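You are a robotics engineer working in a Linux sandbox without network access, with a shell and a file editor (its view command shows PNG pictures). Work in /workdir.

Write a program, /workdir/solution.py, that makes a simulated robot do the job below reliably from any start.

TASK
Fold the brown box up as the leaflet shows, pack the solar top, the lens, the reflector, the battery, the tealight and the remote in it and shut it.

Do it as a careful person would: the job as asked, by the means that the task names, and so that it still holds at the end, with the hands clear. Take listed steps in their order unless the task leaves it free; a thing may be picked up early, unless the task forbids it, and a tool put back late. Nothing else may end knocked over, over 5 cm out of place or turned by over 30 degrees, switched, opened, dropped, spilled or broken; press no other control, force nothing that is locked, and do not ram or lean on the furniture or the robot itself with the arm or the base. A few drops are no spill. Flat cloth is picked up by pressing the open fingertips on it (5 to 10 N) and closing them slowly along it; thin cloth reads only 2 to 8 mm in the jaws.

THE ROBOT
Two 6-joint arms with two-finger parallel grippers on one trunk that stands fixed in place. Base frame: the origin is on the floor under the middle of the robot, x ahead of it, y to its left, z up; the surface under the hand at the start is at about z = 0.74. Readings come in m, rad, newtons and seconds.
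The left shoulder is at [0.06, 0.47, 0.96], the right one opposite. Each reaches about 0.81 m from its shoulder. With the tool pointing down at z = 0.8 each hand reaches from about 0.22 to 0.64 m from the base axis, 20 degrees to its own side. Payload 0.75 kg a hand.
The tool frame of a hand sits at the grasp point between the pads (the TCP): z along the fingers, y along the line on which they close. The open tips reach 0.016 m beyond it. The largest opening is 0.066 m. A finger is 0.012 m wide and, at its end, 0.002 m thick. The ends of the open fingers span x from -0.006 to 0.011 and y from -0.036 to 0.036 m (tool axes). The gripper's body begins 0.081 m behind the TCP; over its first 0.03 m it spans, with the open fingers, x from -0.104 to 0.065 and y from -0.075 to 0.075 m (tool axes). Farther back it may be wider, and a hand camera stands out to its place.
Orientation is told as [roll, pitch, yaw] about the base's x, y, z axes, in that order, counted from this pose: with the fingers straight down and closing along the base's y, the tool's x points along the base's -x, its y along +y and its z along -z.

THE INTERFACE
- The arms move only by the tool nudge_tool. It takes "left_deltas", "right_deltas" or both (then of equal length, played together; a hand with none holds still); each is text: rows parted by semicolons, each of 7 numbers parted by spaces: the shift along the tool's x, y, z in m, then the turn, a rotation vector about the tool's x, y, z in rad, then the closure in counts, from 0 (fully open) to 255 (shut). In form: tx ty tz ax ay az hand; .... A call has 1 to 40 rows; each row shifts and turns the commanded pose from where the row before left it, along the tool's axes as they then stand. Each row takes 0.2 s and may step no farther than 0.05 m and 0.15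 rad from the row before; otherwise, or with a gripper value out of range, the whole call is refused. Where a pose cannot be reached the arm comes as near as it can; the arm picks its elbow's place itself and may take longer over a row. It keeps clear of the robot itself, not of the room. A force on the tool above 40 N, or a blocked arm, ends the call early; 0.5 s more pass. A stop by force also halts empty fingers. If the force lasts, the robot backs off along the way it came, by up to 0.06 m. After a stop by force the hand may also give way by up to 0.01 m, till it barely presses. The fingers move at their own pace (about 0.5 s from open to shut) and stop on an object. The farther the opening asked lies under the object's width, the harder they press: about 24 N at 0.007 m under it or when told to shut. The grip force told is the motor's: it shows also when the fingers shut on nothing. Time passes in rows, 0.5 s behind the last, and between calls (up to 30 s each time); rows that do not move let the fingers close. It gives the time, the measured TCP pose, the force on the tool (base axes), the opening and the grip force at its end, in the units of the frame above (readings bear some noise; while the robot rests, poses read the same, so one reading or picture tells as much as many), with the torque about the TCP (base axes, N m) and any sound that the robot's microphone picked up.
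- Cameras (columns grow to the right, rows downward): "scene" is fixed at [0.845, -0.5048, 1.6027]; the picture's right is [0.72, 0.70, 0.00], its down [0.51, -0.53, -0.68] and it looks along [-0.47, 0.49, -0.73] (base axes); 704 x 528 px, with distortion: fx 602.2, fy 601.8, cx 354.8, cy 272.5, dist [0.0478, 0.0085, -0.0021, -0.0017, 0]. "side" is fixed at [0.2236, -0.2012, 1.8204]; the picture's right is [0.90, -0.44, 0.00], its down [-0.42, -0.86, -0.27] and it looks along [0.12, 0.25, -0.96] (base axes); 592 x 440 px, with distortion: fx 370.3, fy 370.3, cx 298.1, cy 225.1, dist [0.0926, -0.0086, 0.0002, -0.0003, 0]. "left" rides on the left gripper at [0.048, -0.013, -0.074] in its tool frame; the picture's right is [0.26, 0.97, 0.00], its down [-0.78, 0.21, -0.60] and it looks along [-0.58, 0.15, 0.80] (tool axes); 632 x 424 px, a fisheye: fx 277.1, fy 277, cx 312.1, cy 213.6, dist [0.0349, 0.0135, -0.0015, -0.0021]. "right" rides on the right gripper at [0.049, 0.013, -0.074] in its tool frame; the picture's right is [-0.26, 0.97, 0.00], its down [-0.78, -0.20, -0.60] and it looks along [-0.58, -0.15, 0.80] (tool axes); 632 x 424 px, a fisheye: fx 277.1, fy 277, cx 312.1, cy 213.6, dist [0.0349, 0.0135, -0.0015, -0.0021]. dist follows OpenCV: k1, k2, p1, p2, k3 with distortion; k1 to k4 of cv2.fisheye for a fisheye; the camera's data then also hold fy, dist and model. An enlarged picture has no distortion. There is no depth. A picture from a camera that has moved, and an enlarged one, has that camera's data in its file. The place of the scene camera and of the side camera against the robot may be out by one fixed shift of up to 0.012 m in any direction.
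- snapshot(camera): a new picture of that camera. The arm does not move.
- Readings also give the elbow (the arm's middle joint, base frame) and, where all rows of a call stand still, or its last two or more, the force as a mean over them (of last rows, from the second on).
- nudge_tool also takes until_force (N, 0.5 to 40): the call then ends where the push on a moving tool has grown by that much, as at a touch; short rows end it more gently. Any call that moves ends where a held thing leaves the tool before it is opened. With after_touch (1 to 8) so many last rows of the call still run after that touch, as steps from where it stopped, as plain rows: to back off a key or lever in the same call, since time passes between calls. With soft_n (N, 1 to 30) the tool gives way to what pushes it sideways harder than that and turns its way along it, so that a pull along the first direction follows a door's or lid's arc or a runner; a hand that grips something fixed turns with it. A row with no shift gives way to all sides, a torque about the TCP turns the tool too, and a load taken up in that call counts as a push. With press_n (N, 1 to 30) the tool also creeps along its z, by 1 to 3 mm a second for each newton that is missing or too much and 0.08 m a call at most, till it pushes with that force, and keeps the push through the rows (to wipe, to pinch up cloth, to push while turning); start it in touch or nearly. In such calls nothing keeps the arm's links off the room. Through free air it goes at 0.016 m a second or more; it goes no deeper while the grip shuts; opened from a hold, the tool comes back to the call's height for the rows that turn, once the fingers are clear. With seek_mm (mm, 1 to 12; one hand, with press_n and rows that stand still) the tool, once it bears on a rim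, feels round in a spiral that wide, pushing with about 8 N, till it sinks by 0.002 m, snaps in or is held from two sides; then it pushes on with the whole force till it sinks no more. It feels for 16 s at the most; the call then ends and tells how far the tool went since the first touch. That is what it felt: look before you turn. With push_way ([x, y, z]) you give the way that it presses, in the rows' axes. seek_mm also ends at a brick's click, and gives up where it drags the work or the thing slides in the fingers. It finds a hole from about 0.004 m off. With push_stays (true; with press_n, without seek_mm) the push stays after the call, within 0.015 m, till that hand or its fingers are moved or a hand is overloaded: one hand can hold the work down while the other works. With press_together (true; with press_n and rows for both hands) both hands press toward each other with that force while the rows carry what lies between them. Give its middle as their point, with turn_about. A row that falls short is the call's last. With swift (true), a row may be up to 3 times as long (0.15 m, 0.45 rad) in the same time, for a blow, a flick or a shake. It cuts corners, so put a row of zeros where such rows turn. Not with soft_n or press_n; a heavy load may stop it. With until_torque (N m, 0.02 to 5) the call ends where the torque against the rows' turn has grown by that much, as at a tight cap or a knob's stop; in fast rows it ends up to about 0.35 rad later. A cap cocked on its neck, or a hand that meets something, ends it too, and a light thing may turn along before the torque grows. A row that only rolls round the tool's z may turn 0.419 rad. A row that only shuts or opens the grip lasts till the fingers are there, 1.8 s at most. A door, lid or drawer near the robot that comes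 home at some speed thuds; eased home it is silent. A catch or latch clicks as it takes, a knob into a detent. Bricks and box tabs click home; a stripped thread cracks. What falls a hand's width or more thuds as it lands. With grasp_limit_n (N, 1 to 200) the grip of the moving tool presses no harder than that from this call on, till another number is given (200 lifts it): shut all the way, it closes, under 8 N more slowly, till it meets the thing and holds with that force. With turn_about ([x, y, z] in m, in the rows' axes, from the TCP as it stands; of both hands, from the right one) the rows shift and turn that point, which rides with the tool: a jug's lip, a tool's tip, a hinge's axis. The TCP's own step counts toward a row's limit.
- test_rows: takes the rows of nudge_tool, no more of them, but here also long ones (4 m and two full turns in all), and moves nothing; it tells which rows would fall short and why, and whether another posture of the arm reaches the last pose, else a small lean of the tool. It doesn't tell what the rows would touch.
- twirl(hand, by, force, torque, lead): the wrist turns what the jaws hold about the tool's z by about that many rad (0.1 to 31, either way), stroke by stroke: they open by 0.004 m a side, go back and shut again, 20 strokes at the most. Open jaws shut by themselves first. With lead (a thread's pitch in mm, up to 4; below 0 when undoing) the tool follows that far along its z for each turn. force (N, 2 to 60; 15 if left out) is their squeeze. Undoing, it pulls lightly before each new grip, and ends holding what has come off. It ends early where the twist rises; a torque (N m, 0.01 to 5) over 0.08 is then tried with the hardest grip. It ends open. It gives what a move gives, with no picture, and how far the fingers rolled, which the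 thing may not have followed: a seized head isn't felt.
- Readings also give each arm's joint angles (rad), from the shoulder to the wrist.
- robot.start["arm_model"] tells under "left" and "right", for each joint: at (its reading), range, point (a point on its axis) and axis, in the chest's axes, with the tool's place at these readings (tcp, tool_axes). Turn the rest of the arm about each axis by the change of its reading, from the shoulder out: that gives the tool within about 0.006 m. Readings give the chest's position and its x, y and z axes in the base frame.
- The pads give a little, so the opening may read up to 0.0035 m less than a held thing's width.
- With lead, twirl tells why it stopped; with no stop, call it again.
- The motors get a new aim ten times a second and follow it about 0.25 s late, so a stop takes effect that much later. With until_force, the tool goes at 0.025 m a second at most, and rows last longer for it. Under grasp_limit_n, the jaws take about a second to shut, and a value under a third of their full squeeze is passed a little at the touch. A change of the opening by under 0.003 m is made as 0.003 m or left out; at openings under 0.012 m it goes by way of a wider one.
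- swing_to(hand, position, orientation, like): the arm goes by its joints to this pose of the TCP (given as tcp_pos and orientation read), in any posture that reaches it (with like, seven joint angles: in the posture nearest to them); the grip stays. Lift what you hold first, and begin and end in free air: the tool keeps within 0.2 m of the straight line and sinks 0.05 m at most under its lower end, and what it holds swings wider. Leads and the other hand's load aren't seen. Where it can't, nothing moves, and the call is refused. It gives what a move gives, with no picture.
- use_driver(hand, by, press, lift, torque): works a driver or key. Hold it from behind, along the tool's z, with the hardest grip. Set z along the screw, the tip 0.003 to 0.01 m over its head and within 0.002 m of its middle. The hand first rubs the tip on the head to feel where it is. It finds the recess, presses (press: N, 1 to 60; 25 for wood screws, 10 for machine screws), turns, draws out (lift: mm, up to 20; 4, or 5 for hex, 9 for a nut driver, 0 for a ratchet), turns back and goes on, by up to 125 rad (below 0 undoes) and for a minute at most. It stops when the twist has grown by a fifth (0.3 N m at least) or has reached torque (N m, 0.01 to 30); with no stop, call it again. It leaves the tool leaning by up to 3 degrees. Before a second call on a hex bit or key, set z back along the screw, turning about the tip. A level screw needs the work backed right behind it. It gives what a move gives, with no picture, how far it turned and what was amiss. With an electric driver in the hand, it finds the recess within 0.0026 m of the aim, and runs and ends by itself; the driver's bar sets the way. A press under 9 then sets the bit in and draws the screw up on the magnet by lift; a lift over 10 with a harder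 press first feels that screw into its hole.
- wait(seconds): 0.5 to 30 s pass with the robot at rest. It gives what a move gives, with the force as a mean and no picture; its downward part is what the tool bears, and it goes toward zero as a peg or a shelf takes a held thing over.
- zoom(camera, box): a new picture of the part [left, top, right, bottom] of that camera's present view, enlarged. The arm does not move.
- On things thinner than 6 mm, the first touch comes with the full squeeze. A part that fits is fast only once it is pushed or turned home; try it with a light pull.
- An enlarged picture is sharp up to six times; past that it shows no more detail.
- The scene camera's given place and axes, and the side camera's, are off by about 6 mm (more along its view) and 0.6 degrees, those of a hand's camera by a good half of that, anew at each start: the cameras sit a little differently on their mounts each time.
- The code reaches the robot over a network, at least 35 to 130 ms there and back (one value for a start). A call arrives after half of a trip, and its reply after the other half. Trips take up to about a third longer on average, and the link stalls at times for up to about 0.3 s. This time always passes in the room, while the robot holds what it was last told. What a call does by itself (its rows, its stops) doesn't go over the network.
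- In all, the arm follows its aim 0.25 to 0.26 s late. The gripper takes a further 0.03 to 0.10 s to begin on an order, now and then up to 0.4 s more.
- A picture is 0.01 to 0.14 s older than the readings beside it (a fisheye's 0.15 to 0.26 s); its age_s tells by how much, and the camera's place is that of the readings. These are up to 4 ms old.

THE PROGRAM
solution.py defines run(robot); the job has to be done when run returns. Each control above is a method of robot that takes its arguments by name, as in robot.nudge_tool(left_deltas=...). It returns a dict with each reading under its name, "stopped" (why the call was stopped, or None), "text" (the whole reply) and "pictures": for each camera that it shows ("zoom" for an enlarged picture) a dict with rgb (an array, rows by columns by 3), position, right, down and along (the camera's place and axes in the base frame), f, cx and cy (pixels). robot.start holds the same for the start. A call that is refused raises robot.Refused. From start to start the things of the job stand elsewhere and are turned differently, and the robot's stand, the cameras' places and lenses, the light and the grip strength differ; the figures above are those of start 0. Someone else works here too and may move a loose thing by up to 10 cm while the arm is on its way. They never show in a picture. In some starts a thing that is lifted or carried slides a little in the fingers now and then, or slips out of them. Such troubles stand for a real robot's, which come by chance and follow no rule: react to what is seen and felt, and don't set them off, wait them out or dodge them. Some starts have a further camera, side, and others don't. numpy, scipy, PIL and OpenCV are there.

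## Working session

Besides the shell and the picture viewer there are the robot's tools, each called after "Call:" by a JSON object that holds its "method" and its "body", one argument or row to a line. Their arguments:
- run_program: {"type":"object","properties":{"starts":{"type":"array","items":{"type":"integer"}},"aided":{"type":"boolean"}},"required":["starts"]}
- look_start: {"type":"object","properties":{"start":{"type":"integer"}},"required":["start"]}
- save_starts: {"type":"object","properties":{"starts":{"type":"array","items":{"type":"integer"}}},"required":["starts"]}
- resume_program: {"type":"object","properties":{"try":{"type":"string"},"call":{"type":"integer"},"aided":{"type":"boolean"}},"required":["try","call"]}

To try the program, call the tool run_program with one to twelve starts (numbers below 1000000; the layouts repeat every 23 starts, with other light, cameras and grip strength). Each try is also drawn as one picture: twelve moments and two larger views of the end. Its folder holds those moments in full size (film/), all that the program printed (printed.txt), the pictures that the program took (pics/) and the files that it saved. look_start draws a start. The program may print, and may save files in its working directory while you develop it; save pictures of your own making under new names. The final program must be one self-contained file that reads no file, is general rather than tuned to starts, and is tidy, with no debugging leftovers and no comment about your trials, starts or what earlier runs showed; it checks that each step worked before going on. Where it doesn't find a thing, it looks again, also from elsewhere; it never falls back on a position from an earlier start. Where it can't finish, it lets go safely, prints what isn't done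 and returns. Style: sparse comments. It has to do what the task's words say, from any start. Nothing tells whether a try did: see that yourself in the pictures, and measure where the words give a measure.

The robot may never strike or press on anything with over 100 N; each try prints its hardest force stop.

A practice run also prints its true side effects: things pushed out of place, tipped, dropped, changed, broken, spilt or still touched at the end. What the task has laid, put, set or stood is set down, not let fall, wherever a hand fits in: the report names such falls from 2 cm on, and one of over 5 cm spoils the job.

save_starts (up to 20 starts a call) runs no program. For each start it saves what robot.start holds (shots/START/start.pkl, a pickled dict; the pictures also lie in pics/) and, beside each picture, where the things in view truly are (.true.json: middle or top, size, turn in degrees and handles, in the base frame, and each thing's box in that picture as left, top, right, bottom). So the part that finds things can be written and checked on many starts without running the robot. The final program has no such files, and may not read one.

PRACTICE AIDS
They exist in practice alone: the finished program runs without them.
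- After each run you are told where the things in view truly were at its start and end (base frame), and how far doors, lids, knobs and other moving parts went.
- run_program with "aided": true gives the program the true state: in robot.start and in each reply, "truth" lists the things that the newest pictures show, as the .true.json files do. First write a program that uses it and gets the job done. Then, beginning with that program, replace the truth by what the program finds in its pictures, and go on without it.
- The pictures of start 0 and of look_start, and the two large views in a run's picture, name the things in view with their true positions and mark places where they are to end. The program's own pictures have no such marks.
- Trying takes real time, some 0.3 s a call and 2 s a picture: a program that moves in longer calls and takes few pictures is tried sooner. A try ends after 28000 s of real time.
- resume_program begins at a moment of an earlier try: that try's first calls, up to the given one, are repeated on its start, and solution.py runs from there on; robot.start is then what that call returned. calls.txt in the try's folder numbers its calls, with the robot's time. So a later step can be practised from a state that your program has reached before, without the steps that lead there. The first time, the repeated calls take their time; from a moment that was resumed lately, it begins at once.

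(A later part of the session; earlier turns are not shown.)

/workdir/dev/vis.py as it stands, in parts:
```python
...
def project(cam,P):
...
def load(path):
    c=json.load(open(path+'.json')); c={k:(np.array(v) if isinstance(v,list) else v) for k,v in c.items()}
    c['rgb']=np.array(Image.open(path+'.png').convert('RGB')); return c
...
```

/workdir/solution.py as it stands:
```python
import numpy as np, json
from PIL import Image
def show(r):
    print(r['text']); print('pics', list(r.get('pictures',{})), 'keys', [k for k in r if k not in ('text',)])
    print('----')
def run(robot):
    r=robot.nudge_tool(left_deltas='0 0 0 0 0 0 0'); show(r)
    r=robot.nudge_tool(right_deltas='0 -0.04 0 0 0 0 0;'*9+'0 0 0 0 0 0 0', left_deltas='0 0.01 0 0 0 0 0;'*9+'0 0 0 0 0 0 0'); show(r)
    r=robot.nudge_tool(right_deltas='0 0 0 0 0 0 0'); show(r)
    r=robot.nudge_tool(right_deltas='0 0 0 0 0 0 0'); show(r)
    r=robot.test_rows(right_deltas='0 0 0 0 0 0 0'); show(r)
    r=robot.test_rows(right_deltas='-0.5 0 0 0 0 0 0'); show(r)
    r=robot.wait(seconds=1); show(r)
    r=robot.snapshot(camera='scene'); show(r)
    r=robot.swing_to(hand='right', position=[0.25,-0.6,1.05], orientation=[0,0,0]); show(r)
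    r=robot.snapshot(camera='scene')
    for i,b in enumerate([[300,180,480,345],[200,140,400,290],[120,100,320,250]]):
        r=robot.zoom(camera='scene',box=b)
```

View /tmp/a.png

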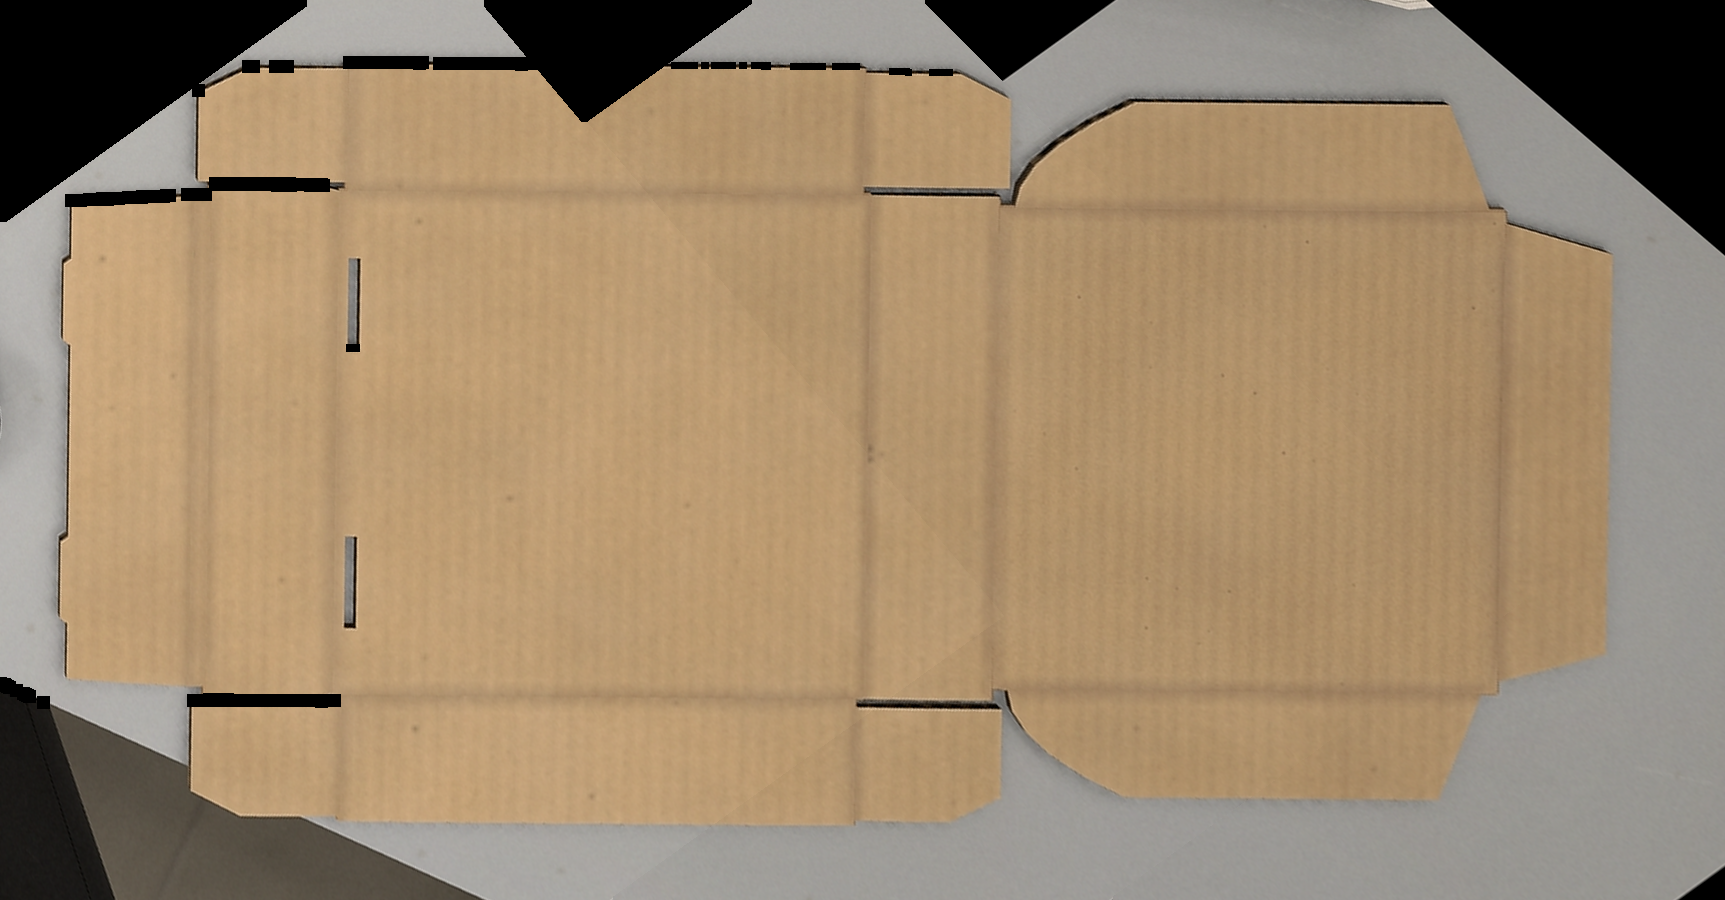

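```bash
cd /workdir/dev; cat > fit0.py <<'E'
import numpy as np, cv2
from scipy.spatial.transform import Rotation as Rot
from scipy.ndimage import map_coordinates
from vis import *
HALF=[(0,-.2135),(.039,-.2135),(.040,-.2165),(.071,-.2165),(.073,-.2135),(.0945,-.2135),(.098,-.1615),(.1045,-.161),(.140,-.161),(.150,-.141),(.150,-.104),(.1515,-.103),(.1515,.103),(.150,.104),(.150,.141),(.140,.161),(.1045,.161),(.098,.164),(.106,.1665),(.113,.1715),(.122,.182),(.131,.195),(.139,.210),(.139,.337),(.098,.353),(.097,.3605),(.091,.3605),(.080,.403),(0,.403)]
def outline(step=0.006):
    poly=np.array(HALF+[(-x,y) for x,y in HALF[-2:0:-1]])
    P=[];N=[]
    for a,b in zip(poly,np.roll(poly,-1,0)):
        L=np.linalg.norm(b-a)
        if L<0.009: continue
        d=(b-a)/L; n=max(1,int(L/step))
        for t in (np.arange(n)+.5)/n:
            P.append([*(a+t*(b-a)),0.003]);N.append([d[1],-d[0],0])
    return np.array(P),np.array(N)
def cardness(rgb):
    f=rgb.astype(np.float32)
    return f[...,0]-f[...,2]
def fit(cam,Rb,tb,P,N,spans=(25,12,6,3,3),pivot=None):
    """world pose of box (Rb,tb) as this camera sees it"""
    C=cv2.GaussianBlur(cardness(cam['rgb']),(0,0),0.7); G=cam['rgb'].astype(np.float32).mean(2)
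    H,W=C.shape
    for L in spans:
        X=P@Rb.T+tb; uv=project(cam,X)
        T=np.cross([0,0,1],N)@Rb.T
        t=project(cam,X+1e-4*T)-uv; t/=np.linalg.norm(t,axis=1)[:,None]
        n=np.stack([t[:,1],-t[:,0]],1); o=project(cam,X+1e-4*N@Rb.T)-uv; n*=np.sign((n*o).sum(1))[:,None]
        s=np.arange(-L-4,L+4.01,0.5)
        q=uv[:,None]+s[None,:,None]*n[:,None]
        prof=map_coordinates(C,[q[...,1],q[...,0]],order=1,mode='nearest'); g=map_coordinates(G,[q[...,1],q[...,0]],order=1,mode='nearest')
        sc=prof[:,6:-10]-prof[:,10:-6]
        sc=sc*(g[:,16:]>0.6*g[:,:-16])
        k=np.clip(sc.argmax(1),1,sc.shape[1]-2); i=np.arange(len(k))
        a,b,c=sc[i,k-1],sc[i,k],sc[i,k+1]
        d=s[8+k]+0.5*np.clip(0.5*(a-c)/np.minimum(a-2*b+c,-1e-6),-1,1)
        ok=(b>12)&(uv[:,0]>4)&(uv[:,0]<W-5)&(uv[:,1]>4)&(uv[:,1]<H-5)
        tgt=uv+d[:,None]*n
        for it in range(5):
            X=P[ok]@Rb.T+tb; u=project(cam,X); r=((u-tgt[ok])*n[ok]).sum(1)
            J=[]
            c0=cam['position']
            for j in range(6):
                e=np.eye(3)[j%3]*1e-5
                dX=e if j<3 else np.cross(e,X-c0)
                J.append(((project(cam,X+dX)-u)*n[ok]).sum(1)/1e-5)
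            J=np.array(J).T; w=1/(1+(r/(max(L/6,0.5)))**2)
            dx=-np.linalg.solve(J.T@(J*w[:,None])+np.diag([1e4]*3+[3e2]*3)*(L/10)**2*0.1,J.T@(w*r))
            dR=Rot.from_rotvec(dx[3:]).as_matrix(); Rb=dR@Rb; tb=dR@(tb-c0)+c0+dx[:3]
    return Rb,tb,ok,r,tgt
def campose(cam): return np.array([cam['right'],cam['down'],cam['along']]).T, np.array(cam['position'])
if __name__=='__main__':
    import sys,glob
    P,N=outline(); ims=[]
    for i in range(12):
        s=pickle.load(open(f'../shots/{i}/start.pkl','rb'))
        b=json.load(open(f'../shots/{i}/pics/000_scene.true.json'))['things'][0]
        R0=Rot.from_euler('z',b['yaw'],degrees=True).as_matrix(); t0=np.array([*b['centre'][:2],0.74])
        for c in ('right','scene'):
            cam=s['pictures'][c]
            Rb,tb,ok,r,tgt=fit(cam,R0,t0,P,N,spans=(30,25,20,12,6,3,3))
            Rw=R0@Rb.T; tw=t0-Rw@tb   # believed -> true
            tcp=np.array(s['right_tcp_pos']) if c=='right' else t0
            print(i,c,ok.sum(),(abs(r)<1).sum(),np.round(np.median(abs(r)),2),'rot',np.round(Rot.from_matrix(Rw).as_rotvec(degrees=True),1),'err mm',np.round(1000*(Rw@tcp+tw-tcp),1))
            if c=='right':
                im=cam['rgb'].copy()
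                for u in project(cam,P@R0.T+t0): cv2.circle(im,tuple(np.round(u).astype(int)),1,(255,0,0),-1)
                for u in project(cam,P@Rb.T+tb): cv2.circle(im,tuple(np.round(u).astype(int)),1,(0,255,0),-1)
                ims.append(im)
    Image.fromarray(np.vstack([np.hstack(ims[0:2]),np.hstack(ims[2:4])])).save('/tmp/a.png')
E
python3 fit0.py
```

```text
0 right 169 165 0.12 rot [-0.3  1.5  0.6] err mm [ 4.3 -3.2 -1.5]
0 scene 223 218 0.11 rot [-0.4 -0.7  0.7] err mm [  4.3   4.9 -18.7]
1 right 173 167 0.16 rot [ 1.   2.  -1.8] err mm [ 6.1 -3.8 -6.2]
1 scene 210 198 0.12 rot [-0.2  0.7  0. ] err mm [-0.7  0.  -5.2]
2 right 165 159 0.12 rot [ 1.9  3.  -2. ] err mm [-4.3 -3.9  1. ]
2 scene 184 172 0.11 rot [ 0.4  0.8 -0.7] err mm [ -2.7  -1.2 -10.1]
3 right 223 211 0.14 rot [ 0.8 -1.5  1.6] err mm [-6.5  5.6  1.4]
3 scene 250 240 0.12 rot [-0.1 -0.4  0.8] err mm [  8.7  -6.  -23.4]
4 right 171 168 0.17 rot [-1.5 -2.1  4.8] err mm [ 2.8  0.6 -3.6]
4 scene 248 244 0.1 rot [ 0.3 -0.5  0.2] err mm [-2.1  2.7 -3.9]
5 right 201 194 0.19 rot [ 2.2 -2.4  0.6] err mm [ 0.2 13.3 -2. ]
5 scene 221 213 0.13 rot [-0.6 -0.8 -0.2] err mm [ 5.6 -7.  -6.2]
6 right 206 201 0.09 rot [2.  3.7 1.6] err mm [-0.4 -3.3  5.8]
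6 scene 263 254 0.11 rot [ 0.4 -0.2 -0.3] err mm [ -0.    3.9 -13.9]
7 right 212 207 0.12 rot [ 0.4 -0.3 -1.7] err mm [4.9 3.3 3. ]
7 scene 276 276 0.1 rot [-0.3  0.2 -0.1] err mm [  5.8   5.5 -23.7]
8 right 210 205 0.11 rot [ 1.4  1.2 -1.7] err mm [ 0.9 -0.7 -0.8]
8 scene 254 246 0.11 rot [ 0.  -0.2  0.4] err mm [ 3.6  2.6 -5.1]
9 right 187 171 0.14 rot [ 2.  -1.2  2.8] err mm [ 0.6  9.1 -7.4]
9 scene 229 221 0.13 rot [-0.1 -0.1 -0.1] err mm [  1.9   1.4 -12.2]
10 right 198 192 0.08 rot [ 1.6 -2.6 -0.7] err mm [1.  7.4 2.4]
10 scene 234 229 0.11 rot [-0.9 -0.1  0.3] err mm [ -1.  -17.7 -16.8]
11 right 215 210 0.13 rot [ 0.2 -0.7 -0.9] err mm [ 3.5  6.  -0.5]
11 scene 215 205 0.13 rot [-0.  -0.8 -0.3] err mm [-1.4  2.5 -9. ]
```

View /tmp/a.png

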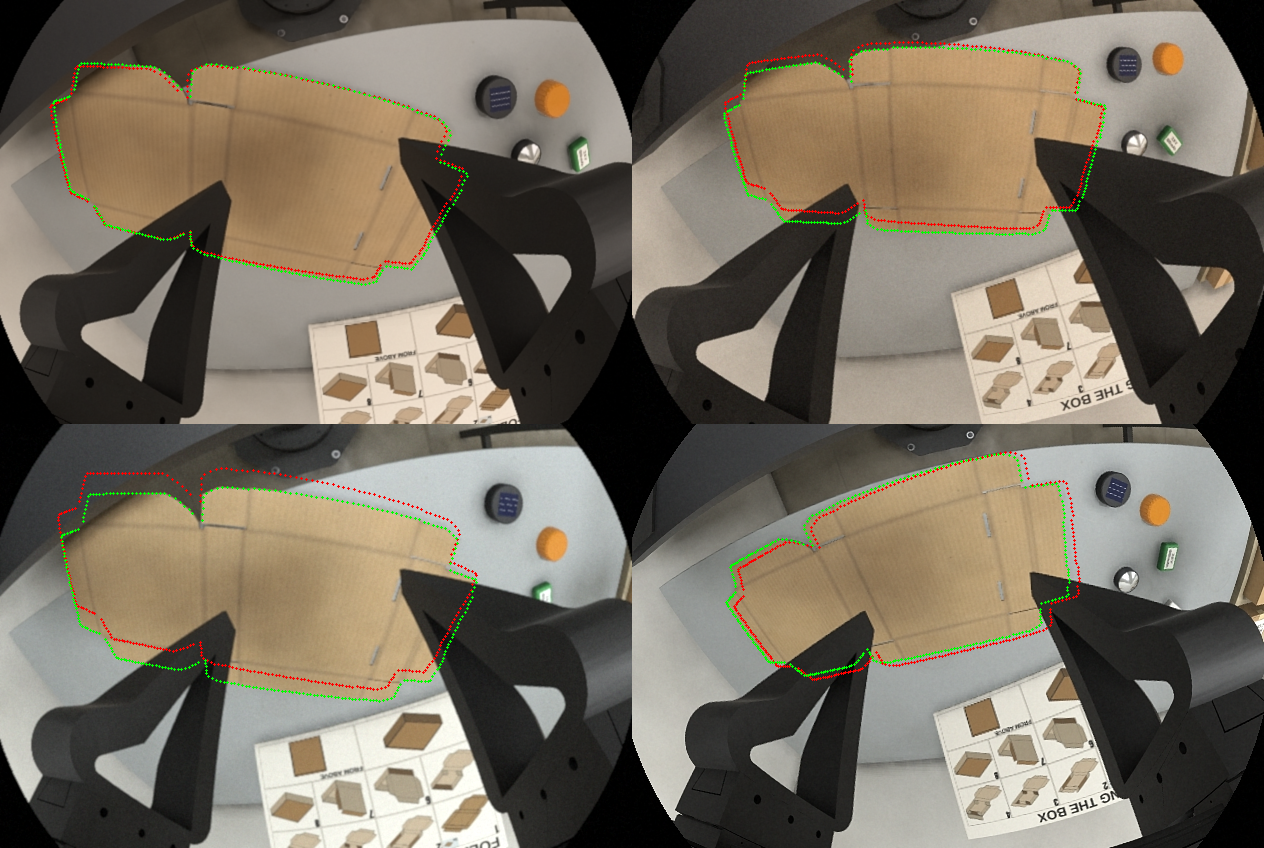

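```bash
cd /workdir/dev; cat > lib0.py <<'E'
import numpy as np, cv2, json, pickle, time
from scipy.spatial.transform import Rotation as Rot, Slerp
TABLE=0.74
DOWN=np.diag([-1.,1.,-1.])
def unit(v):
    v=np.asarray(v,float); return v/np.linalg.norm(v)
def rot(axis,deg): return Rot.from_rotvec(unit(axis)*np.radians(deg)).as_matrix()
def frame(z,y):
    z=unit(z); y=unit(np.asarray(y,float)-np.dot(y,z)*z); return np.array([np.cross(y,z),y,z]).T
def rpy2R(o): return Rot.from_euler('xyz',o).as_matrix()@DOWN
def R2rpy(R): return Rot.from_matrix(R@DOWN.T).as_euler('xyz')
SH={'left':np.array([.06,.47,.96]),'right':np.array([.06,-.47,.96])}
def ik(hand,R,p):
    """waist, shoulder, elbow, forearm roll, wrist pitch, wrist roll (right-arm signs) and wrist reach"""
    w=p-0.1998*R[:,2]-SH[hand]; h=np.arctan2(w[1],w[0]); r=np.hypot(w[0],w[1]); d=np.linalg.norm(w)
    a,b=.3059,.3
    if d>a+b-1e-4: return None,d
    el=np.arctan2(w[2],r)+np.arccos((a*a+d*d-b*b)/(2*a*d)); q1=np.arctan2(.3,.06)-el
    fp=-np.arctan2(w[2]-a*np.sin(el),r-a*np.cos(el)); q2=fp+np.pi/2-q1
    F=Rot.from_euler('ZY',[h,fp]).as_matrix()
    M=F.T@R@np.array([[0,0,-1],[0,1,0],[1,0,0.]])
    return np.array([h,q1,q2,*Rot.from_matrix(M).as_euler('XYX')]),d
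class Rig:
    def __init__(s,robot):
        s.r=robot; s.last=robot.start
        s.cmd={h:s.read(h) for h in SH}; s.grip={h:0 if robot.start[h+'_finger_gap']>.06 else 255 for h in SH}
    def read(s,h): return rpy2R(s.last[h+'_orientation']),np.array(s.last[h+'_tcp_pos'])
    def swing(s,h,R,p):
        s.last=s.r.swing_to(hand=h,position=[float(x) for x in p],orientation=[float(x) for x in R2rpy(R)]); s.cmd[h]=(R,np.array(p,float))
    def steps(s,h,way,step,turn):
        out=[]; R0,p0=s.cmd[h]; g0=s.grip[h]
        for w in way:
            R1,p1=w[0],np.array(w[1],float); g1=w[2] if len(w)>2 else g0
            rv=Rot.from_matrix(R0.T@R1).as_rotvec()
            n=max(1,int(np.ceil(max(np.linalg.norm(p1-p0)/step,np.linalg.norm(rv)/turn)-1e-6)))
            for t in np.arange(1,n+1)/n: out.append((R0@Rot.from_rotvec(rv*t).as_matrix(),p0+t*(p1-p0),g0+t*(g1-g0)))
            R0,p0,g0=R1,p1,g1
        return out
    def go(s,step=.03,turn=.12,opts={},**ways):
        st={h:s.steps(h,w,step,turn) for h,w in ways.items()}; n=max(map(len,st.values()))
        for h in st: st[h]+=[st[h][-1]]*(n-len(st[h]))
        for i in range(0,n,40):
            kw={}
            for h in st:
                R0,p0=s.cmd[h]; rows=[]
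                for R,p,g in st[h][i:i+40]:
                    rows.append(' '.join(f'{v:.6f}' for v in [*(R0.T@(p-p0)),*Rot.from_matrix(R0.T@R).as_rotvec()])+f' {int(round(g))}'); R0,p0=R,p
                kw[h+'_deltas']=';'.join(rows); s.cmd[h]=(R0,p0); s.grip[h]=g
            s.last=s.r.nudge_tool(**kw,**opts)
            if s.last['stopped']:
                print('STOP',s.last['stopped'])
                for h in st: s.cmd[h]=s.read(h)
                return False
        return True
    def shot(s,c):
        r=s.r.snapshot(camera=c); s.truth={t['name']:t for t in r.get('truth',[])}; return r['pictures'][c]
    def tell(s,h,tag=''):
        R,p=s.read(h); Rc,pc=s.cmd[h]
        print(tag,h,'p',np.round(p,4),'off',np.round(1000*(p-pc),1),np.round(Rot.from_matrix(R@Rc.T).as_rotvec(degrees=True),1),'F',s.last[h+'_ft_force'],'gap',s.last[h+'_finger_gap'],s.last[h+'_finger_force'])
E
cat > e_cal.py <<'E'
def run(robot):
    g=Rig(robot); rng=np.random.default_rng(1); data=[]
    b=robot.start['truth'][0]
    g.swing('right',DOWN,[.3,-.45,1.0])
    for h in ('left','right'):
        sg=1 if h=='left' else -1; k=0
        while k<22:
            p=np.array([rng.uniform(.3,.5),sg*rng.uniform(-.05,.15)-(0.08 if h=='right' else 0),rng.uniform(.84,.94)])
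            z=unit([rng.uniform(-.3,.6),-sg*rng.uniform(-.3,.9),-1]); yaw=np.radians(-sg*rng.uniform(-40,110))
            R=frame(z,[-np.sin(yaw),np.cos(yaw),0])
            q,d=ik(h,R,p)
            if q is None or d>.585 or abs(q[4])<.3 or q[4]>2: continue
            look=R@[-.58,.15*sg,.8]; c=p+R@[.048,0,-.074]
            if look@unit(np.array([.43,-.08,.74])-c)<.72: continue
            g.go(**{h:[(R,p)]},step=.045,turn=.14); g.tell(h)
            cam=g.shot(h); k+=1
            print('   ik',np.round(q,2),g.last[h+'_joint angles'])
            data.append((h,cam,{a:v for a,v in g.last.items() if a!='pictures'},g.cmd[h]))
        g.go(**{h:[(DOWN,[.3,sg*.45,1.0])]},step=.045)
    pickle.dump((b,robot.start['arm_model'],data),open('cal.pkl','wb'))
E
cat lib0.py e_cal.py > ../solution.py
```

```text
(no output)
```

Call:
{"method": "run_program", "body": {
  "starts": [7],
  "aided": true
}}

```text
start 7: the program ran to its end; ended at 103 s after 91 calls; force stops 0; side effects: none; picture: runs/005_start7/film.png
truly, at the start (base frame, m): brown box middle [0.462, -0.051, 0.741], turned -179.0 degrees; solar top middle [0.328, 0.237, 0.75], turned 12.0 degrees; brown box inside top [0.462, -0.053, 0.743], turned -179.0 degrees; lens middle [0.311, 0.319, 0.751], turned 13.0 degrees; reflector middle [0.423, 0.219, 0.752], turned 0.0 degrees; battery middle [0.46, 0.361, 0.748], turned 7.0 degrees; tealight middle [0.532, 0.234, 0.753], turned 45.0 degrees; remote middle [0.632, 0.242, 0.748], turned 14.0 degrees; brown box right front ear middle [0.332, 0.079, 0.741], turned to -0.0 degrees (shut 90.0, open 0.0); brown box right side middle [0.335, -0.054, 0.741], turned to 0.0 degrees (shut 90.0, open 0.0); brown box inner wall middle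 [0.458, 0.138, 0.741], turned to 0.0 degrees (shut 90.0, open 0.0); brown box wall top middle [0.459, 0.11, 0.741], turned to -0.0 degrees (shut 90.0, open 0.0); brown box front wall middle [0.459, 0.081, 0.741], turned to -0.0 degrees (shut 90.0, open 0.0); brown box right back ear middle [0.337, -0.185, 0.741], turned to 0.0 degrees (shut 90.0, open 0.0); brown box left front ear middle [0.586, 0.084, 0.741], turned to -0.0 degrees (shut 90.0, open 0.0); brown box back wall middle [0.464, -0.184, 0.741], turned to -0.0 degrees (shut 90.0, open 0.0)
truly, at the end (base frame, m): brown box middle [0.462, -0.051, 0.741], turned -179.0 degrees; solar top middle [0.328, 0.237, 0.75], turned 12.0 degrees; brown box inside top [0.462, -0.053, 0.743], turned -179.0 degrees; lens middle [0.311, 0.319, 0.751], turned 13.0 degrees; reflector middle [0.423, 0.219, 0.752], turned 0.0 degrees; battery middle [0.46, 0.361, 0.748], turned 7.0 degrees; tealight middle [0.532, 0.234, 0.753], turned 45.0 degrees; remote middle [0.632, 0.242, 0.748], turned 14.0 degrees; brown box right lid wing middle [0.35, -0.316, 0.741], turned to 0.0 degrees (shut 90.0, open 0.0); brown box lid flap middle [0.469, -0.433, 0.741], turned to 0.0 degrees (shut 90.0, open 0.0); brown box lid middle [0.467, -0.311, 0.741], turned to 0.0 degrees (shut 90.0, open 0.0); stock carton middle [0.485, 0.645, 0.765], turned -91.0 degrees; brown box right back ear middle [0.337, -0.185, 0.741], turned to 0.0 degrees (shut 90.0, open 0.0); brown box back wall middle [0.464, -0.184, 0.741], turned to -0.0 degrees (shut 90.0, open 0.0); brown box left lid wing middle [0.584, -0.312, 0.741], turned to 0.0 degrees (shut 90.0, open 0.0); brown box inner wall middle [0.458, 0.138, 0.741], turned to 0.0 degrees (shut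 90.0, open 0.0)
truly, parts that move: brown box right front ear turns from 90 (shut) to 0 (open) degrees: -0 at the start, -0 to -0 on the way, -0 at the end; brown box right side turns from 90 (shut) to 0 (open) degrees: 0 at the start, 0 to 0 on the way, 0 at the end; brown box inner wall turns from 90 (shut) to 0 (open) degrees: 0 at the start, 0 to 0 on the way, 0 at the end; brown box wall top turns from 90 (shut) to 0 (open) degrees: -0 at the start, -0 to -0 on the way, -0 at the end; brown box front wall turns from 90 (shut) to 0 (open) degrees: -0 at the start, -0 to -0 on the way, -0 at the end; brown box right back ear turns from 90 (shut) to 0 (open) degrees: 0 at the start, 0 to 0 on the way, 0 at the end; brown box left front ear turns from 90 (shut) to 0 (open) degrees: -0 at the start, -0 to -0 on the way, -0 at the end; brown box back wall turns from 90 (shut) to 0 (open) degrees: -0 at the start, -0 to -0 on the way, -0 at the end
1
   ik [ 0.68  0.81  1.03  0.    1.64 -1.13] [0.674, 0.855, 0.0, 1.019, 0.003, 1.655, -1.121]
 right p [ 0.354  -0.1425  0.8828] off [ -1.4  -2.4 -12.9] [-1.2  1.5  0.1] F [8.2, 9.0, -2.9] gap 0.0661 0.0
   ik [ 0.83  0.25  1.83  0.04  0.81 -0.01] [0.822, 0.279, 0.0, 1.833, 0.051, 0.815, -0.024]
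 right p [ 0.3139 -0.0432  0.8583] off [ 0.8 -2.8 -2.8] [-0.4  0.   0.6] F [2.2, 0.7, 4.2] gap 0.0661 0.1
   ik [0.82 0.44 1.84 1.05 0.67 0.85] [0.813, 0.447, 0.0, 1.84, 1.042, 0.684, 0.846]
 right p [ 0.3545 -0.147   0.9061] off [  0.1  -1.7 -14.4] [-1.4  1.5 -0.6] F [10.8, 10.5, -1.3] gap 0.0661 0.1
   ik [ 0.8   0.35  1.57  0.07  1.24 -0.68] [0.798, 0.384, 0.0, 1.564, 0.075, 1.243, -0.679]
 right p [ 0.3372 -0.0815  0.8759] off [ -2.1  -2.8 -13.5] [-1.4  1.3  0.2] F [7.2, 8.9, -1.9] gap 0.0661 0.0
   ik [0.94 0.34 1.73 0.03 0.76 0.19] [0.939, 0.367, 0.0, 1.733, 0.044, 0.764, 0.176]
 right p [ 0.3408 -0.1883  0.8567] off [ -1.8  -2.6 -11.1] [-1.   1.  -0.3] F [6.0, 7.1, -4.6] gap 0.0661 0.1
   ik [ 0.87  0.1   2.26 -0.59  0.3   1.24] [0.871, 0.131, 0.0, 2.262, -0.599, 0.298, 1.253]
 right p [ 0.3326 -0.1329  0.8714] off [-2.3 -5.9 -6.2] [-0.8  0.3  0.3] F [-5.3, -7.0, 0.2] gap 0.0661 0.2
   ik [ 0.9   0.22  1.98 -0.04  0.57  1.52] [0.901, 0.222, 0.0, 2.0, -0.037, 0.557, 1.515]
 right p [ 0.3305 -0.1233  0.8773] off [-1.6 -4.9 -6.6] [-0.6  0.6 -0.2] F [-5.3, -9.0, -0.5] gap 0.0661 0.0
   ik [ 0.97  0.26  1.87 -0.19  0.74  0.04] [0.965, 0.269, 0.0, 1.881, -0.185, 0.742, 0.038]
 right p [ 0.3398 -0.1051  0.8876] off [-1.  -4.4 -6.7] [-0.4  0.7 -0.4] F [-7.5, -11.0, 0.2] gap 0.0661 0.1
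   ik [ 0.99  0.5   1.42 -0.16  1.3  -0.8 ] [0.981, 0.506, 0.0, 1.436, -0.152, 1.295, -0.799]
 right p [ 0.3375 -0.1288  0.8645] off [ -2.   -3.4 -14.1] [-1.2  1.2  0.3] F [6.7, 10.3, -3.8] gap 0.0661 0.0
   ik [ 0.98  0.34  1.76 -0.26  0.92  1.55] [0.977, 0.363, 0.0, 1.77, -0.251, 0.911, 1.538]
 right p [ 0.3927 -0.1604  0.8643] off [ -2.6  -2.5 -14.1] [-1.1  1.5 -0.3] F [7.5, 9.2, -5.2] gap 0.0661 0.0
   ik [ 0.87  0.25  2.   -0.63  0.5   1.25] [0.871, 0.278, 0.0, 1.998, -0.614, 0.497, 1.244]
 right p [ 0.4582 -0.1252  0.8594] off [-4.6 -1.9 -7.9] [-0.5  1.1 -0.2] F [-10.5, -4.9, 1.3] gap 0.0661 0.1
   ik [ 0.49  0.56  1.57  0.86  0.87 -1.81] [0.492, 0.571, 0.0, 1.59, 0.864, 0.869, -1.813]
 right p [ 0.4276 -0.0883  0.9027] off [-1.6 -2.5 -8.4] [-0.6  0.7  0.1] F [-12.1, -11.0, -0.9] gap 0.0661 0.1
   ik [0.76 0.7  1.01 0.14 1.45 0.02] [0.754, 0.705, 0.0, 1.03, 0.136, 1.442, 0.012]
```

```bash
cd /workdir/dev; cat > an_cal.py <<'E'
import sys
from fit0 import *
from lib0 import *
from scipy.optimize import least_squares
np.set_printoptions(linewidth=200,suppress=True)
b,model,data=pickle.load(open(sys.argv[1],'rb'))
P,N=outline()
R0=Rot.from_euler('z',b['yaw'],degrees=True).as_matrix(); t0=np.array([*b['centre'][:2],0.74])
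out=[]
for h,cam,rd,cmd in data:
    Rb,tb,ok,r,tgt=fit(cam,R0,t0,P,N,spans=(30,25,20,12,6,3,3))
    Rw=R0@Rb.T; tw=t0-Rw@tb
    R=rpy2R(rd[h+'_orientation']); p=np.array(rd[h+'_tcp_pos'])
    Rc,pc=campose(cam)
    print(h,ok.sum(),(abs(r)<1).sum(),'rot',np.round(Rot.from_matrix(Rw).as_rotvec(degrees=True),1),'tool',np.round(R.T@Rot.from_matrix(Rw).as_rotvec(degrees=True),1),'err',np.round(1000*(Rw@p+tw-p),1),'off',np.round(1000*(p-cmd[1]),0))
    out.append((h,np.array(rd[h+'_joint angles']),R,p,Rc,pc,Rw@Rc,Rw@pc+tw,(abs(r)<1).sum(),cmd,rd))
pickle.dump((model,out),open('/tmp/cal_out.pkl','wb'))
E
python3 an_cal.py ../runs/005_start7/cal.pkl
```

```text
left 169 166 rot [3.  2.  1.2] tool [-1.1  2.4 -2.7] err [ 0.5 16.5  0.4] off [ 1.  4. -0.]
left 160 159 rot [1.9 3.7 1.8] tool [ 3.5  0.8 -2.8] err [ 7.8  6.2 -6.4] off [  1.   1. -13.]
left 165 165 rot [2.9 4.1 0. ] tool [ 4.2  2.8 -0.5] err [  1.8   7.6 -12.1] off [3. 3. 2.]
left 157 155 rot [ 1.6  1.1 -0.8] tool [ 1.3  1.7 -0.1] err [ 6.  -2.2 -2.9] off [  2.   2. -10.]
left 159 156 rot [ 1.1  3.9 -0.7] tool [ 3.4  2.2 -0.3] err [ -4.1   7.6 -10.4] off [ 1.  3. -1.]
left 222 206 rot [0.4 2.5 2.4] tool [ 2.4  1.7 -1.8] err [18.7  2.4 -4. ] off [ 3. -1. -7.]
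left 179 173 rot [4.2 1.4 0.1] tool [-2.4  3.7  0.7] err [13.1 13.9 -9.5] off [ 1.  4. -1.]
left 142 136 rot [ 3.  -0.  -1.2] tool [-2.4  1.3  1.8] err [10.4  8.6 -7.7] off [ 0.  2. -1.]
left 103 97 rot [0.7 0.2 1.9] tool [-1.1  1.1 -1.3] err [14.6  9.1 -5.9] off [  4.   0. -10.]
left 136 128 rot [ 2.8  0.7 -2.3] tool [-3.2  1.1  1.4] err [-1.7  1.4 -6.6] off [-1.  2.  0.]
left 198 187 rot [1.9 4.  2.6] tool [-1.3  3.8 -3.3] err [16.6  9.8 -5.1] off [ 2.  0. -9.]
left 142 135 rot [1.9 1.1 0.4] tool [-1.2  1.7 -0.7] err [-3.4 11.8 -6.9] off [-0. -1. -1.]
left 151 142 rot [ 0.7  1.9 -0.8] tool [-0.1  2.2  0.4] err [ 8.4 -4.4 -7.5] off [  3.  -1. -10.]
left 172 166 rot [1.7 1.8 3.1] tool [-0.   2.3 -3.2] err [20.1 20.8 -0.4] off [-2.  2. -1.]
left 174 173 rot [ 1.4  3.2 -0. ] tool [ 3.2  1.3 -0.7] err [ 2.2  0.9 -8.7] off [  1.   2. -12.]
left 197 193 rot [1.2 2.  2.6] tool [ 2.1  1.7 -2.1] err [20.7 12.8 -4.6] off [-0. -3.  4.]
left 208 205 rot [ 2.4  0.4 -0.6] tool [1.  2.2 0.5] err [-5.8 -2.1 -7.9] off [ 1.  4. -0.]
left 206 195 rot [ 1.4  2.4 -1.7] tool [-0.4  3.2  0.6] err [ 8.9  2.2 -3.8] off [ 1.  0. -7.]
left 186 170 rot [ 0.6  2.6 -2.2] tool [-0.   3.5  0.1] err [4.  2.8 0. ] off [-0.  2. -1.]
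left 155 143 rot [0.1 3.  1.8] tool [ 1.2  2.4 -2.2] err [ 8.2  5.6 -6.4] off [ 0.  2. -2.]
left 151 149 rot [3.5 2.4 0.4] tool [-0.4  3.9 -1.4] err [  8.5   9.4 -10.5] off [  0.   7. -13.]
left 141 135 rot [ 1.1  1.4 -2.8] tool [-1.3  2.6  1.6] err [-2.9 -1.4 -6.3] off [ 1.  2. -1.]
right 175 172 rot [ 0.4  1.2 -2. ] tool [-0.1  0.6  2.2] err [-1.6  0.1  4.8] off [-1. -3. -3.]
right 133 128 rot [ 1.8 -0.4 -1.8] tool [ 0.4 -1.3  2.2] err [ 0.3 -2.4  2.8] off [-2. -4. -8.]
right 151 149 rot [0.3 0.2 0.8] tool [-0.5  0.4 -0.7] err [1.2 6.3 3.5] off [ -3.  -3. -13.]
right 110 109 rot [ 1.1  0.  -1.4] tool [ 0.5 -0.8  1.5] err [-1.5 -1.1  2.5] off [-3. -4. -6.]
right 199 192 rot [ 0.5 -0.4  0.7] tool [-0.6 -0.4 -0.6] err [1.2 5.5 2.4] off [-3. -3. -6.]
right 165 163 rot [-0.7  0.5  0.1] tool [ 0.9  0.1 -0.1] err [1.6 0.5 0.6] off [ -4.  -5. -20.]
right 154 151 rot [ 2.6  0.8 -0.9] tool [-1.2  1.7  2. ] err [2.  9.9 3. ] off [  1.  -2. -13.]
right 164 161 rot [ 0.8 -0.1 -1.6] tool [-0.2 -0.3  1.7] err [3.4 4.2 4.4] off [  0.  -4. -12.]
right 140 139 rot [-0.7 -2.2 -0.9] tool [-0.6 -2.4  0.5] err [-5.9  5.9  0.2] off [-3. -4. -8.]
right 107 100 rot [-0.4 -1.  -2. ] tool [ 0.5 -0.1  2.2] err [-1.6  2.7  0.4] off [ -2.  -3. -19.]
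right 140 140 rot [-0.3  1.1 -0. ] tool [-0.6  0.9  0.2] err [2.9 3.4 1.6] off [ -1.  -2. -13.]
right 118 112 rot [-0.3 -0.3  0.8] tool [ 0.5 -0.2 -0.8] err [ 2.1 -0.4  0.5] off [ 1. -3. -3.]
right 159 157 rot [ 0.3  0.1 -1.9] tool [-0.1 -0.4  1.9] err [-1.5  4.   0.5] off [  0.  -2. -14.]
right 134 131 rot [ 0.1  0.5 -0.1] tool [-0.3  0.3  0.2] err [0.7 1.8 3. ] off [ -2.  -3. -14.]
right 153 145 rot [0.6 1.2 0.1] tool [-0.7  1.   0.5] err [ 0.3 11.9  3.9] off [ -2.  -3. -11.]
right 150 150 rot [-0.2 -0.8  0.6] tool [-0.3 -0.5 -0.9] err [3.2 1.9 2.1] off [-2. -6. -6.]
right 133 133 rot [ 1.4  0.5 -2.2] tool [-0.5 -0.6  2.5] err [-0.1  4.4  3.2] off [-2. -5. -7.]
right 140 135 rot [ 1.  -0.7 -1.6] tool [ 0.6 -0.8  1.8] err [-1.1  1.9  1.4] off [-1. -4. -7.]
right 148 144 rot [ 0.3 -0.4  0.1] tool [-0.4 -0.2  0. ] err [2.9 4.2 1.9] off [ -2.  -3. -14.]
right 109 108 rot [ 1.1  0.7 -1.6] tool [-0.2  0.4  2. ] err [-2.5  6.5  2.6] off [ -3.  -3. -14.]
right 123 122 rot [-0.3  0.7 -2. ] tool [0.7 0.3 2. ] err [-4.9  3.6 -0.7] off [-5. -2. -8.]
right 123 121 rot [ 0.7 -1.2 -0.6] tool [ 0.2 -1.4  0.4] err [ 0.6  1.9 -1.3] off [-2. -3. -8.]
```

```bash
cd /workdir/dev; cat > an_cal2.py <<'E'
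from lib0 import *
from scipy.optimize import least_squares
np.set_printoptions(linewidth=200,suppress=True,precision=2)
model,out=pickle.load(open('/tmp/cal_out.pkl','rb'))
IDX=[0,1,3,4,5,6]
def fk(h,q):
    m=model[h]; R=np.eye(3); t=np.array([0,0,.96]); ax=[];pt=[]
    for k,j in enumerate(IDX):
        a=unit(m['axis'][j]); c=np.array(m['point'][j]); ax.append(R@a); pt.append(R@c+t)
        Rj=Rot.from_rotvec(a*(q[k]-m['at'][j])).as_matrix(); t=t+R@(c-Rj@c); R=R@Rj
    return R@np.array(m['tool_axes']).T,R@np.array(m['tcp'])+t,np.array(ax),np.array(pt)
for h in ('left','right'):
    D=[o for o in out if o[0]==h]
    E=[];Js=[];Q=[];G=[];Rs=[]
    for _,q,R,p,Rc,pc,Rt,pt_,n,cmd,rd in D:
        q=q[IDX]; Rf,pf,ax,pt=fk(h,q)
        Rw=Rt@Rc.T; e=np.r_[Rw@(p-pc)+pt_-p,Rot.from_matrix(Rw).as_rotvec()]
        J=np.vstack([np.cross(ax,p-pt).T,ax.T]); E.append(e);Js.append(J);Q.append(q);Rs.append((R,p,pc))
        ms=[(0.8,(pt[1]+pt[2])/2,1),(0.9,(pt[2]+pt[4])/2,2),(0.8,pt[4]+0.1*R[:,2]-0.01*R[:,0],5)]
        G.append([sum(m*np.cross(c-pt[k],[0,0,-9.8])@ax[k] for m,c,j in ms if j>=k) for k in range(6)])
    E=np.array(E);Js=np.array(Js);Q=np.array(Q);G=np.array(G)
    dirn=np.sign(np.diff(Q,axis=0,prepend=Q[:1]))
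    W=np.array([1e3]*3+[57.3*3]*3)
    def design(i,parts):
        R,p,pc=Rs[i]; cols=[]
        if 'off' in parts: cols.append(Js[i]*0.03)
        if 'grav' in parts: cols.append(Js[i]*G[i]*0.01)
        if 'sg' in parts: cols.append(Js[i]*np.tanh(G[i]/0.1)*0.01)
        if 'dir' in parts: cols.append(Js[i]*dirn[i]*0.02)
        if 'eye' in parts: cols.append(np.vstack([np.hstack([R*0.003,np.cross(R.T,p-pc).T*0.006]),np.hstack([np.zeros((3,3)),R*0.006])]))
        if 'base' in parts: cols.append(np.vstack([np.hstack([np.eye(3)*0.003,np.cross(np.eye(3),p-SH[h]).T*0.005]),np.hstack([np.zeros((3,3)),np.eye(3)*0.005])]))
        return np.hstack(cols)*W[:,None]
    for parts in (['off'],['off','eye'],['off','eye','base'],['off','grav','eye','base'],['off','sg','eye','base'],['off','dir','eye','base'],['off','dir','grav','sg','eye','base']):
        A=np.vstack([design(i,parts) for i in range(len(D))]); y=(E*W).ravel()
        x=np.linalg.solve(A.T@A+np.eye(A.shape[1]),A.T@y); r=(y-A@x).reshape(-1,6)
        print(h,parts,'rms',np.sqrt((r**2).mean(0))/[1,1,1,3,3,3]); 
    print(x.reshape(-1,6))
    A=np.vstack([design(i,['off','eye','base']) for i in range(len(D))]); x=np.linalg.solve(A.T@A+np.eye(A.shape[1]),A.T@y); r=(y-A@x).reshape(-1,6)
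    for i in range(len(D)):
        Jw=Js[i]*W[:,None]
        print(np.degrees(np.linalg.solve(Jw.T@Jw+np.eye(6)*1e3,Jw.T@r[i])),dirn[i].astype(int),Q[i])
E
python3 an_cal2.py
```

```text
left ['off'] rms [6.58 6.18 2.63 1.34 1.33 1.31]
left ['off', 'eye'] rms [6.13 6.11 2.89 1.34 1.29 1.3 ]
left ['off', 'eye', 'base'] rms [5.98 5.61 2.85 1.18 1.31 1.28]
left ['off', 'grav', 'eye', 'base'] rms [5.61 5.63 2.72 0.91 1.22 1.27]
left ['off', 'sg', 'eye', 'base'] rms [5.94 5.61 2.79 1.08 1.19 1.25]
left ['off', 'dir', 'eye', 'base'] rms [5.18 4.62 2.59 0.81 0.95 0.84]
left ['off', 'dir', 'grav', 'sg', 'eye', 'base'] rms [5.05 4.5  2.26 0.69 0.84 0.79]
[[ 0.19  0.62 -2.92 -0.09  1.77  0.73]
 [ 0.   -0.15  2.32  2.78  2.    0.06]
 [ 0.    0.21 -0.97 -0.24  0.77  0.74]
 [-0.58 -0.31 -0.46 -1.08 -0.27 -0.59]
 [-1.16  0.14  1.41  0.86 -2.3  -0.18]
 [ 3.99  1.96  0.05  0.05 -0.58 -0.03]]
[-0.21 -3.24  4.64 -1.52 -1.49  1.5 ] [0 0 0 0 0 0] [ 0.64  0.86  0.87  0.58  1.32 -0.24]
[-0.54  0.35 -0.29  0.91 -0.09  1.09] [ 1 -1  1 -1 -1 -1] [ 0.96  0.61  1.22  0.2   1.15 -0.97]
[ 0.09  0.06  0.01  1.89  1.36 -1.53] [ 1 -1  1 -1 -1  1] [ 0.99  0.61  1.29 -0.13  0.73 -0.57]
[ 0.91  0.13 -0.72 -1.69 -1.37  1.36] [-1 -1  1  1  1 -1] [ 0.85  0.45  1.65  0.55  0.95 -1.04]
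[ 0.11 -1.1   2.6   2.13 -0.99 -1.41] [ 1  1 -1 -1  1  1] [ 0.89  0.65  1.1   0.07  1.07 -0.4 ]
[-1.34  1.02 -2.01  2.49 -0.67 -1.92] [ 1 -1  1 -1 -1  1] [ 1.08  0.34  1.71 -0.44  1.02 -0.1 ]
[-0.29 -0.44 -0.19  0.23  2.02 -1.88] [ 0  1 -1  1 -1  1] [ 1.08  0.41  1.63 -0.15  0.4   0.55]
[ 0.01 -0.28 -0.19 -1.06  0.14 -1.52] [-1  1 -1  1  1  1] [1.04 0.52 1.49 0.08 0.47 0.82]
[-0.45  0.12  0.31  0.59 -1.85 -0.14] [ 1 -1  1 -1  1  1] [ 1.14  0.45  1.54 -0.58  1.12  0.9 ]
[ 1.2  -0.59  0.74 -2.26 -1.01  0.16] [-1  1 -1  1 -1 -1] [0.52 0.52 1.44 0.59 1.03 0.43]
[-1.03  0.11 -1.55  3.52  2.21 -1.62] [ 1 -1  1 -1 -1  1] [ 0.99  0.28  1.97 -0.09  0.37  0.58]
[ 0.67 -2.63  4.72 -0.9  -2.7   0.64] [-1  1 -1  1  1 -1] [0.84 0.8  1.01 0.28 0.96 0.17]
[ 0.51  1.46 -1.76  0.95 -0.5  -0.95] [-1 -1  1 -1  1  1] [0.72 0.47 1.45 0.18 1.07 0.36]
[-1.86 -1.39  1.7   0.63 -0.68  0.32] [ 1  1 -1 -1  1 -1] [1.06 0.72 1.12 0.05 1.25 0.23]
[ 0.34 -0.01  0.33 -0.07 -0.26  0.34] [-1 -1  1  1 -1 -1] [ 0.67  0.5   1.45  0.11  0.71 -1.03]
[-1.52 -0.34  0.18  1.49 -1.   -1.22] [ 1  0  1 -1  1  1] [ 1.13  0.5   1.6  -0.47  0.76 -0.42]
[ 2.04 -1.06  2.52 -2.01 -2.92  1.32] [-1  1 -1  1  1 -1] [ 0.75  0.59  1.27  0.14  1.18 -1.06]
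[-0.15  0.7  -1.48 -0.36  1.1  -0.87] [-1 -1  1  1 -1  1] [0.71 0.18 1.94 0.44 0.79 0.09]
[-0.42 -0.86  0.19 -3.25  0.8   2.12] [ 1  1 -1  1 -1 -1] [ 0.78  0.49  1.83  1.1   0.45 -0.28]
[-0.56  0.13  0.12  2.61 -0.96 -0.9 ] [ 1 -1 -1 -1  1  1] [0.85 0.49 1.65 0.03 0.83 0.29]
[-0.15  0.14 -0.15 -2.92  0.47  2.86] [ 1 -1 -1  1 -1 -1] [ 0.95  0.46  1.62  0.48  0.64 -0.35]
[ 0.9  -0.27  0.63 -0.16 -0.52 -1.36] [-1  1 -1  1  1  1] [0.56 0.59 1.35 0.59 0.99 0.34]
right ['off'] rms [2.61 3.1  1.34 0.66 0.83 1.04]
right ['off', 'eye'] rms [2.33 2.79 1.38 0.7  0.79 1.04]
right ['off', 'eye', 'base'] rms [2.03 2.68 1.15 0.62 0.78 1.06]
right ['off', 'grav', 'eye', 'base'] rms [2.05 2.44 1.09 0.6  0.71 1.07]
right ['off', 'sg', 'eye', 'base'] rms [2.17 2.66 1.17 0.59 0.69 0.99]
right ['off', 'dir', 'eye', 'base'] rms [2.   2.27 1.18 0.45 0.71 0.54]
right ['off', 'dir', 'grav', 'sg', 'eye', 'base'] rms [1.97 2.15 1.19 0.46 0.67 0.54]
[[ 0.14  0.34 -0.75 -0.36 -0.56  0.83]
 [ 0.   -0.1   0.96  0.62  1.54 -0.06]
 [ 0.    0.11 -0.25  0.08 -0.26 -0.61]
 [-0.18 -0.08 -0.19 -0.18 -0.31 -0.74]
 [-0.25  0.76  0.69  0.25 -0.56  0.05]
 [ 0.25  0.16  2.25  1.44  1.33  0.02]]
[-0.33 -0.67 -0.28  0.29  1.9   0.76] [0 0 0 0 0 0] [ 0.79 -0.08  2.36 -0.11  0.4   0.  ]
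[-0.52 -0.89  1.28  0.52 -0.96  0.58] [ 1  1 -1 -1  1 -1] [ 1.12  0.47  1.46 -0.24  1.24 -0.61]
[ 0.07  0.11 -0.41  0.39  0.37 -1.67] [-1 -1  1 -1 -1  1] [ 1.02  0.35  1.9  -0.39  0.75  1.6 ]
[-0.28 -0.5   0.84  0.08 -0.56  0.34] [ 1  1 -1  1 -1 -1] [ 1.03  0.39  1.78 -0.04  0.7  -0.73]
[ 0.07  0.06 -0.03 -0.2  -0.21 -1.16] [ 1  1 -1 -1  1  1] [ 1.04  0.42  1.76 -0.26  0.86  1.19]
[-0.18  0.18 -0.02 -0.01  0.94 -1.14] [-1 -1 -1  1 -1  1] [0.95 0.36 1.71 0.02 0.65 1.53]
[-0.23  0.21 -0.43  1.5  -1.04 -0.19] [ 1 -1  1 -1  1  1] [ 1.04  0.32  1.85 -0.52  0.75  1.98]
[-0.1   0.16 -0.43 -0.48  0.75  1.09] [ 1 -1  1 -1 -1 -1] [ 1.06  0.29  1.96 -0.54  0.6   1.89]
[ 1.02 -2.21  3.65 -0.86 -3.19  0.03] [-1  1 -1  1  1 -1] [0.52 0.76 1.16 0.32 1.29 0.91]
[ 0.07  0.09 -0.16  0.22 -0.1   1.11] [ 1  1 -1 -1  1 -1] [ 0.67  0.85  1.02  0.    1.66 -1.12]
[-0.6   0.9  -1.54  0.77  1.85 -1.75] [ 1 -1  1  1 -1  1] [ 0.82  0.28  1.83  0.05  0.81 -0.02]
[-0.41  0.07  0.08 -0.08  0.37 -2.2 ] [-1  1  1  1 -1  1] [0.81 0.45 1.84 1.04 0.68 0.85]
[ 0.06  0.3  -0.33  0.54  0.11  0.74] [-1 -1 -1 -1  1 -1] [ 0.8   0.38  1.56  0.07  1.24 -0.68]
[-0.44  0.08 -0.36  0.55  0.92 -1.5 ] [ 1 -1  1 -1 -1  1] [0.94 0.37 1.73 0.04 0.76 0.18]
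[ 0.57  0.68 -1.43  1.67  1.11 -1.48] [-1 -1  1 -1 -1  1] [ 0.87  0.13  2.26 -0.6   0.3   1.25]
[-0.03 -0.02  0.26 -1.16 -0.29 -0.71] [ 1  1 -1  1  1  1] [ 0.9   0.22  2.   -0.04  0.56  1.51]
[-0.24  0.03 -0.36  0.75  0.28  0.84] [ 1  1 -1 -1  1 -1] [ 0.96  0.27  1.88 -0.18  0.74  0.04]
[-0.02 -0.13  0.24  0.29 -0.43  0.7 ] [ 1  1 -1  1  1 -1] [ 0.98  0.51  1.44 -0.15  1.29 -0.8 ]
[-0.02  0.12 -0.06 -0.15 -0.06 -0.71] [-1 -1  1 -1 -1  1] [ 0.98  0.36  1.77 -0.25  0.91  1.54]
[ 0.39 -0.01 -0.28  0.58  0.98  0.95] [-1 -1  1 -1 -1 -1] [ 0.87  0.28  2.   -0.61  0.5   1.24]
[ 0.43 -0.5   0.88  0.47 -1.26  0.5 ] [-1  1 -1  1  1 -1] [ 0.49  0.57  1.59  0.86  0.87 -1.81]
[-0.17 -0.75  1.7   0.06 -1.78 -1.12] [ 1  1 -1 -1  1  1] [0.75 0.7  1.03 0.14 1.44 0.01]
```

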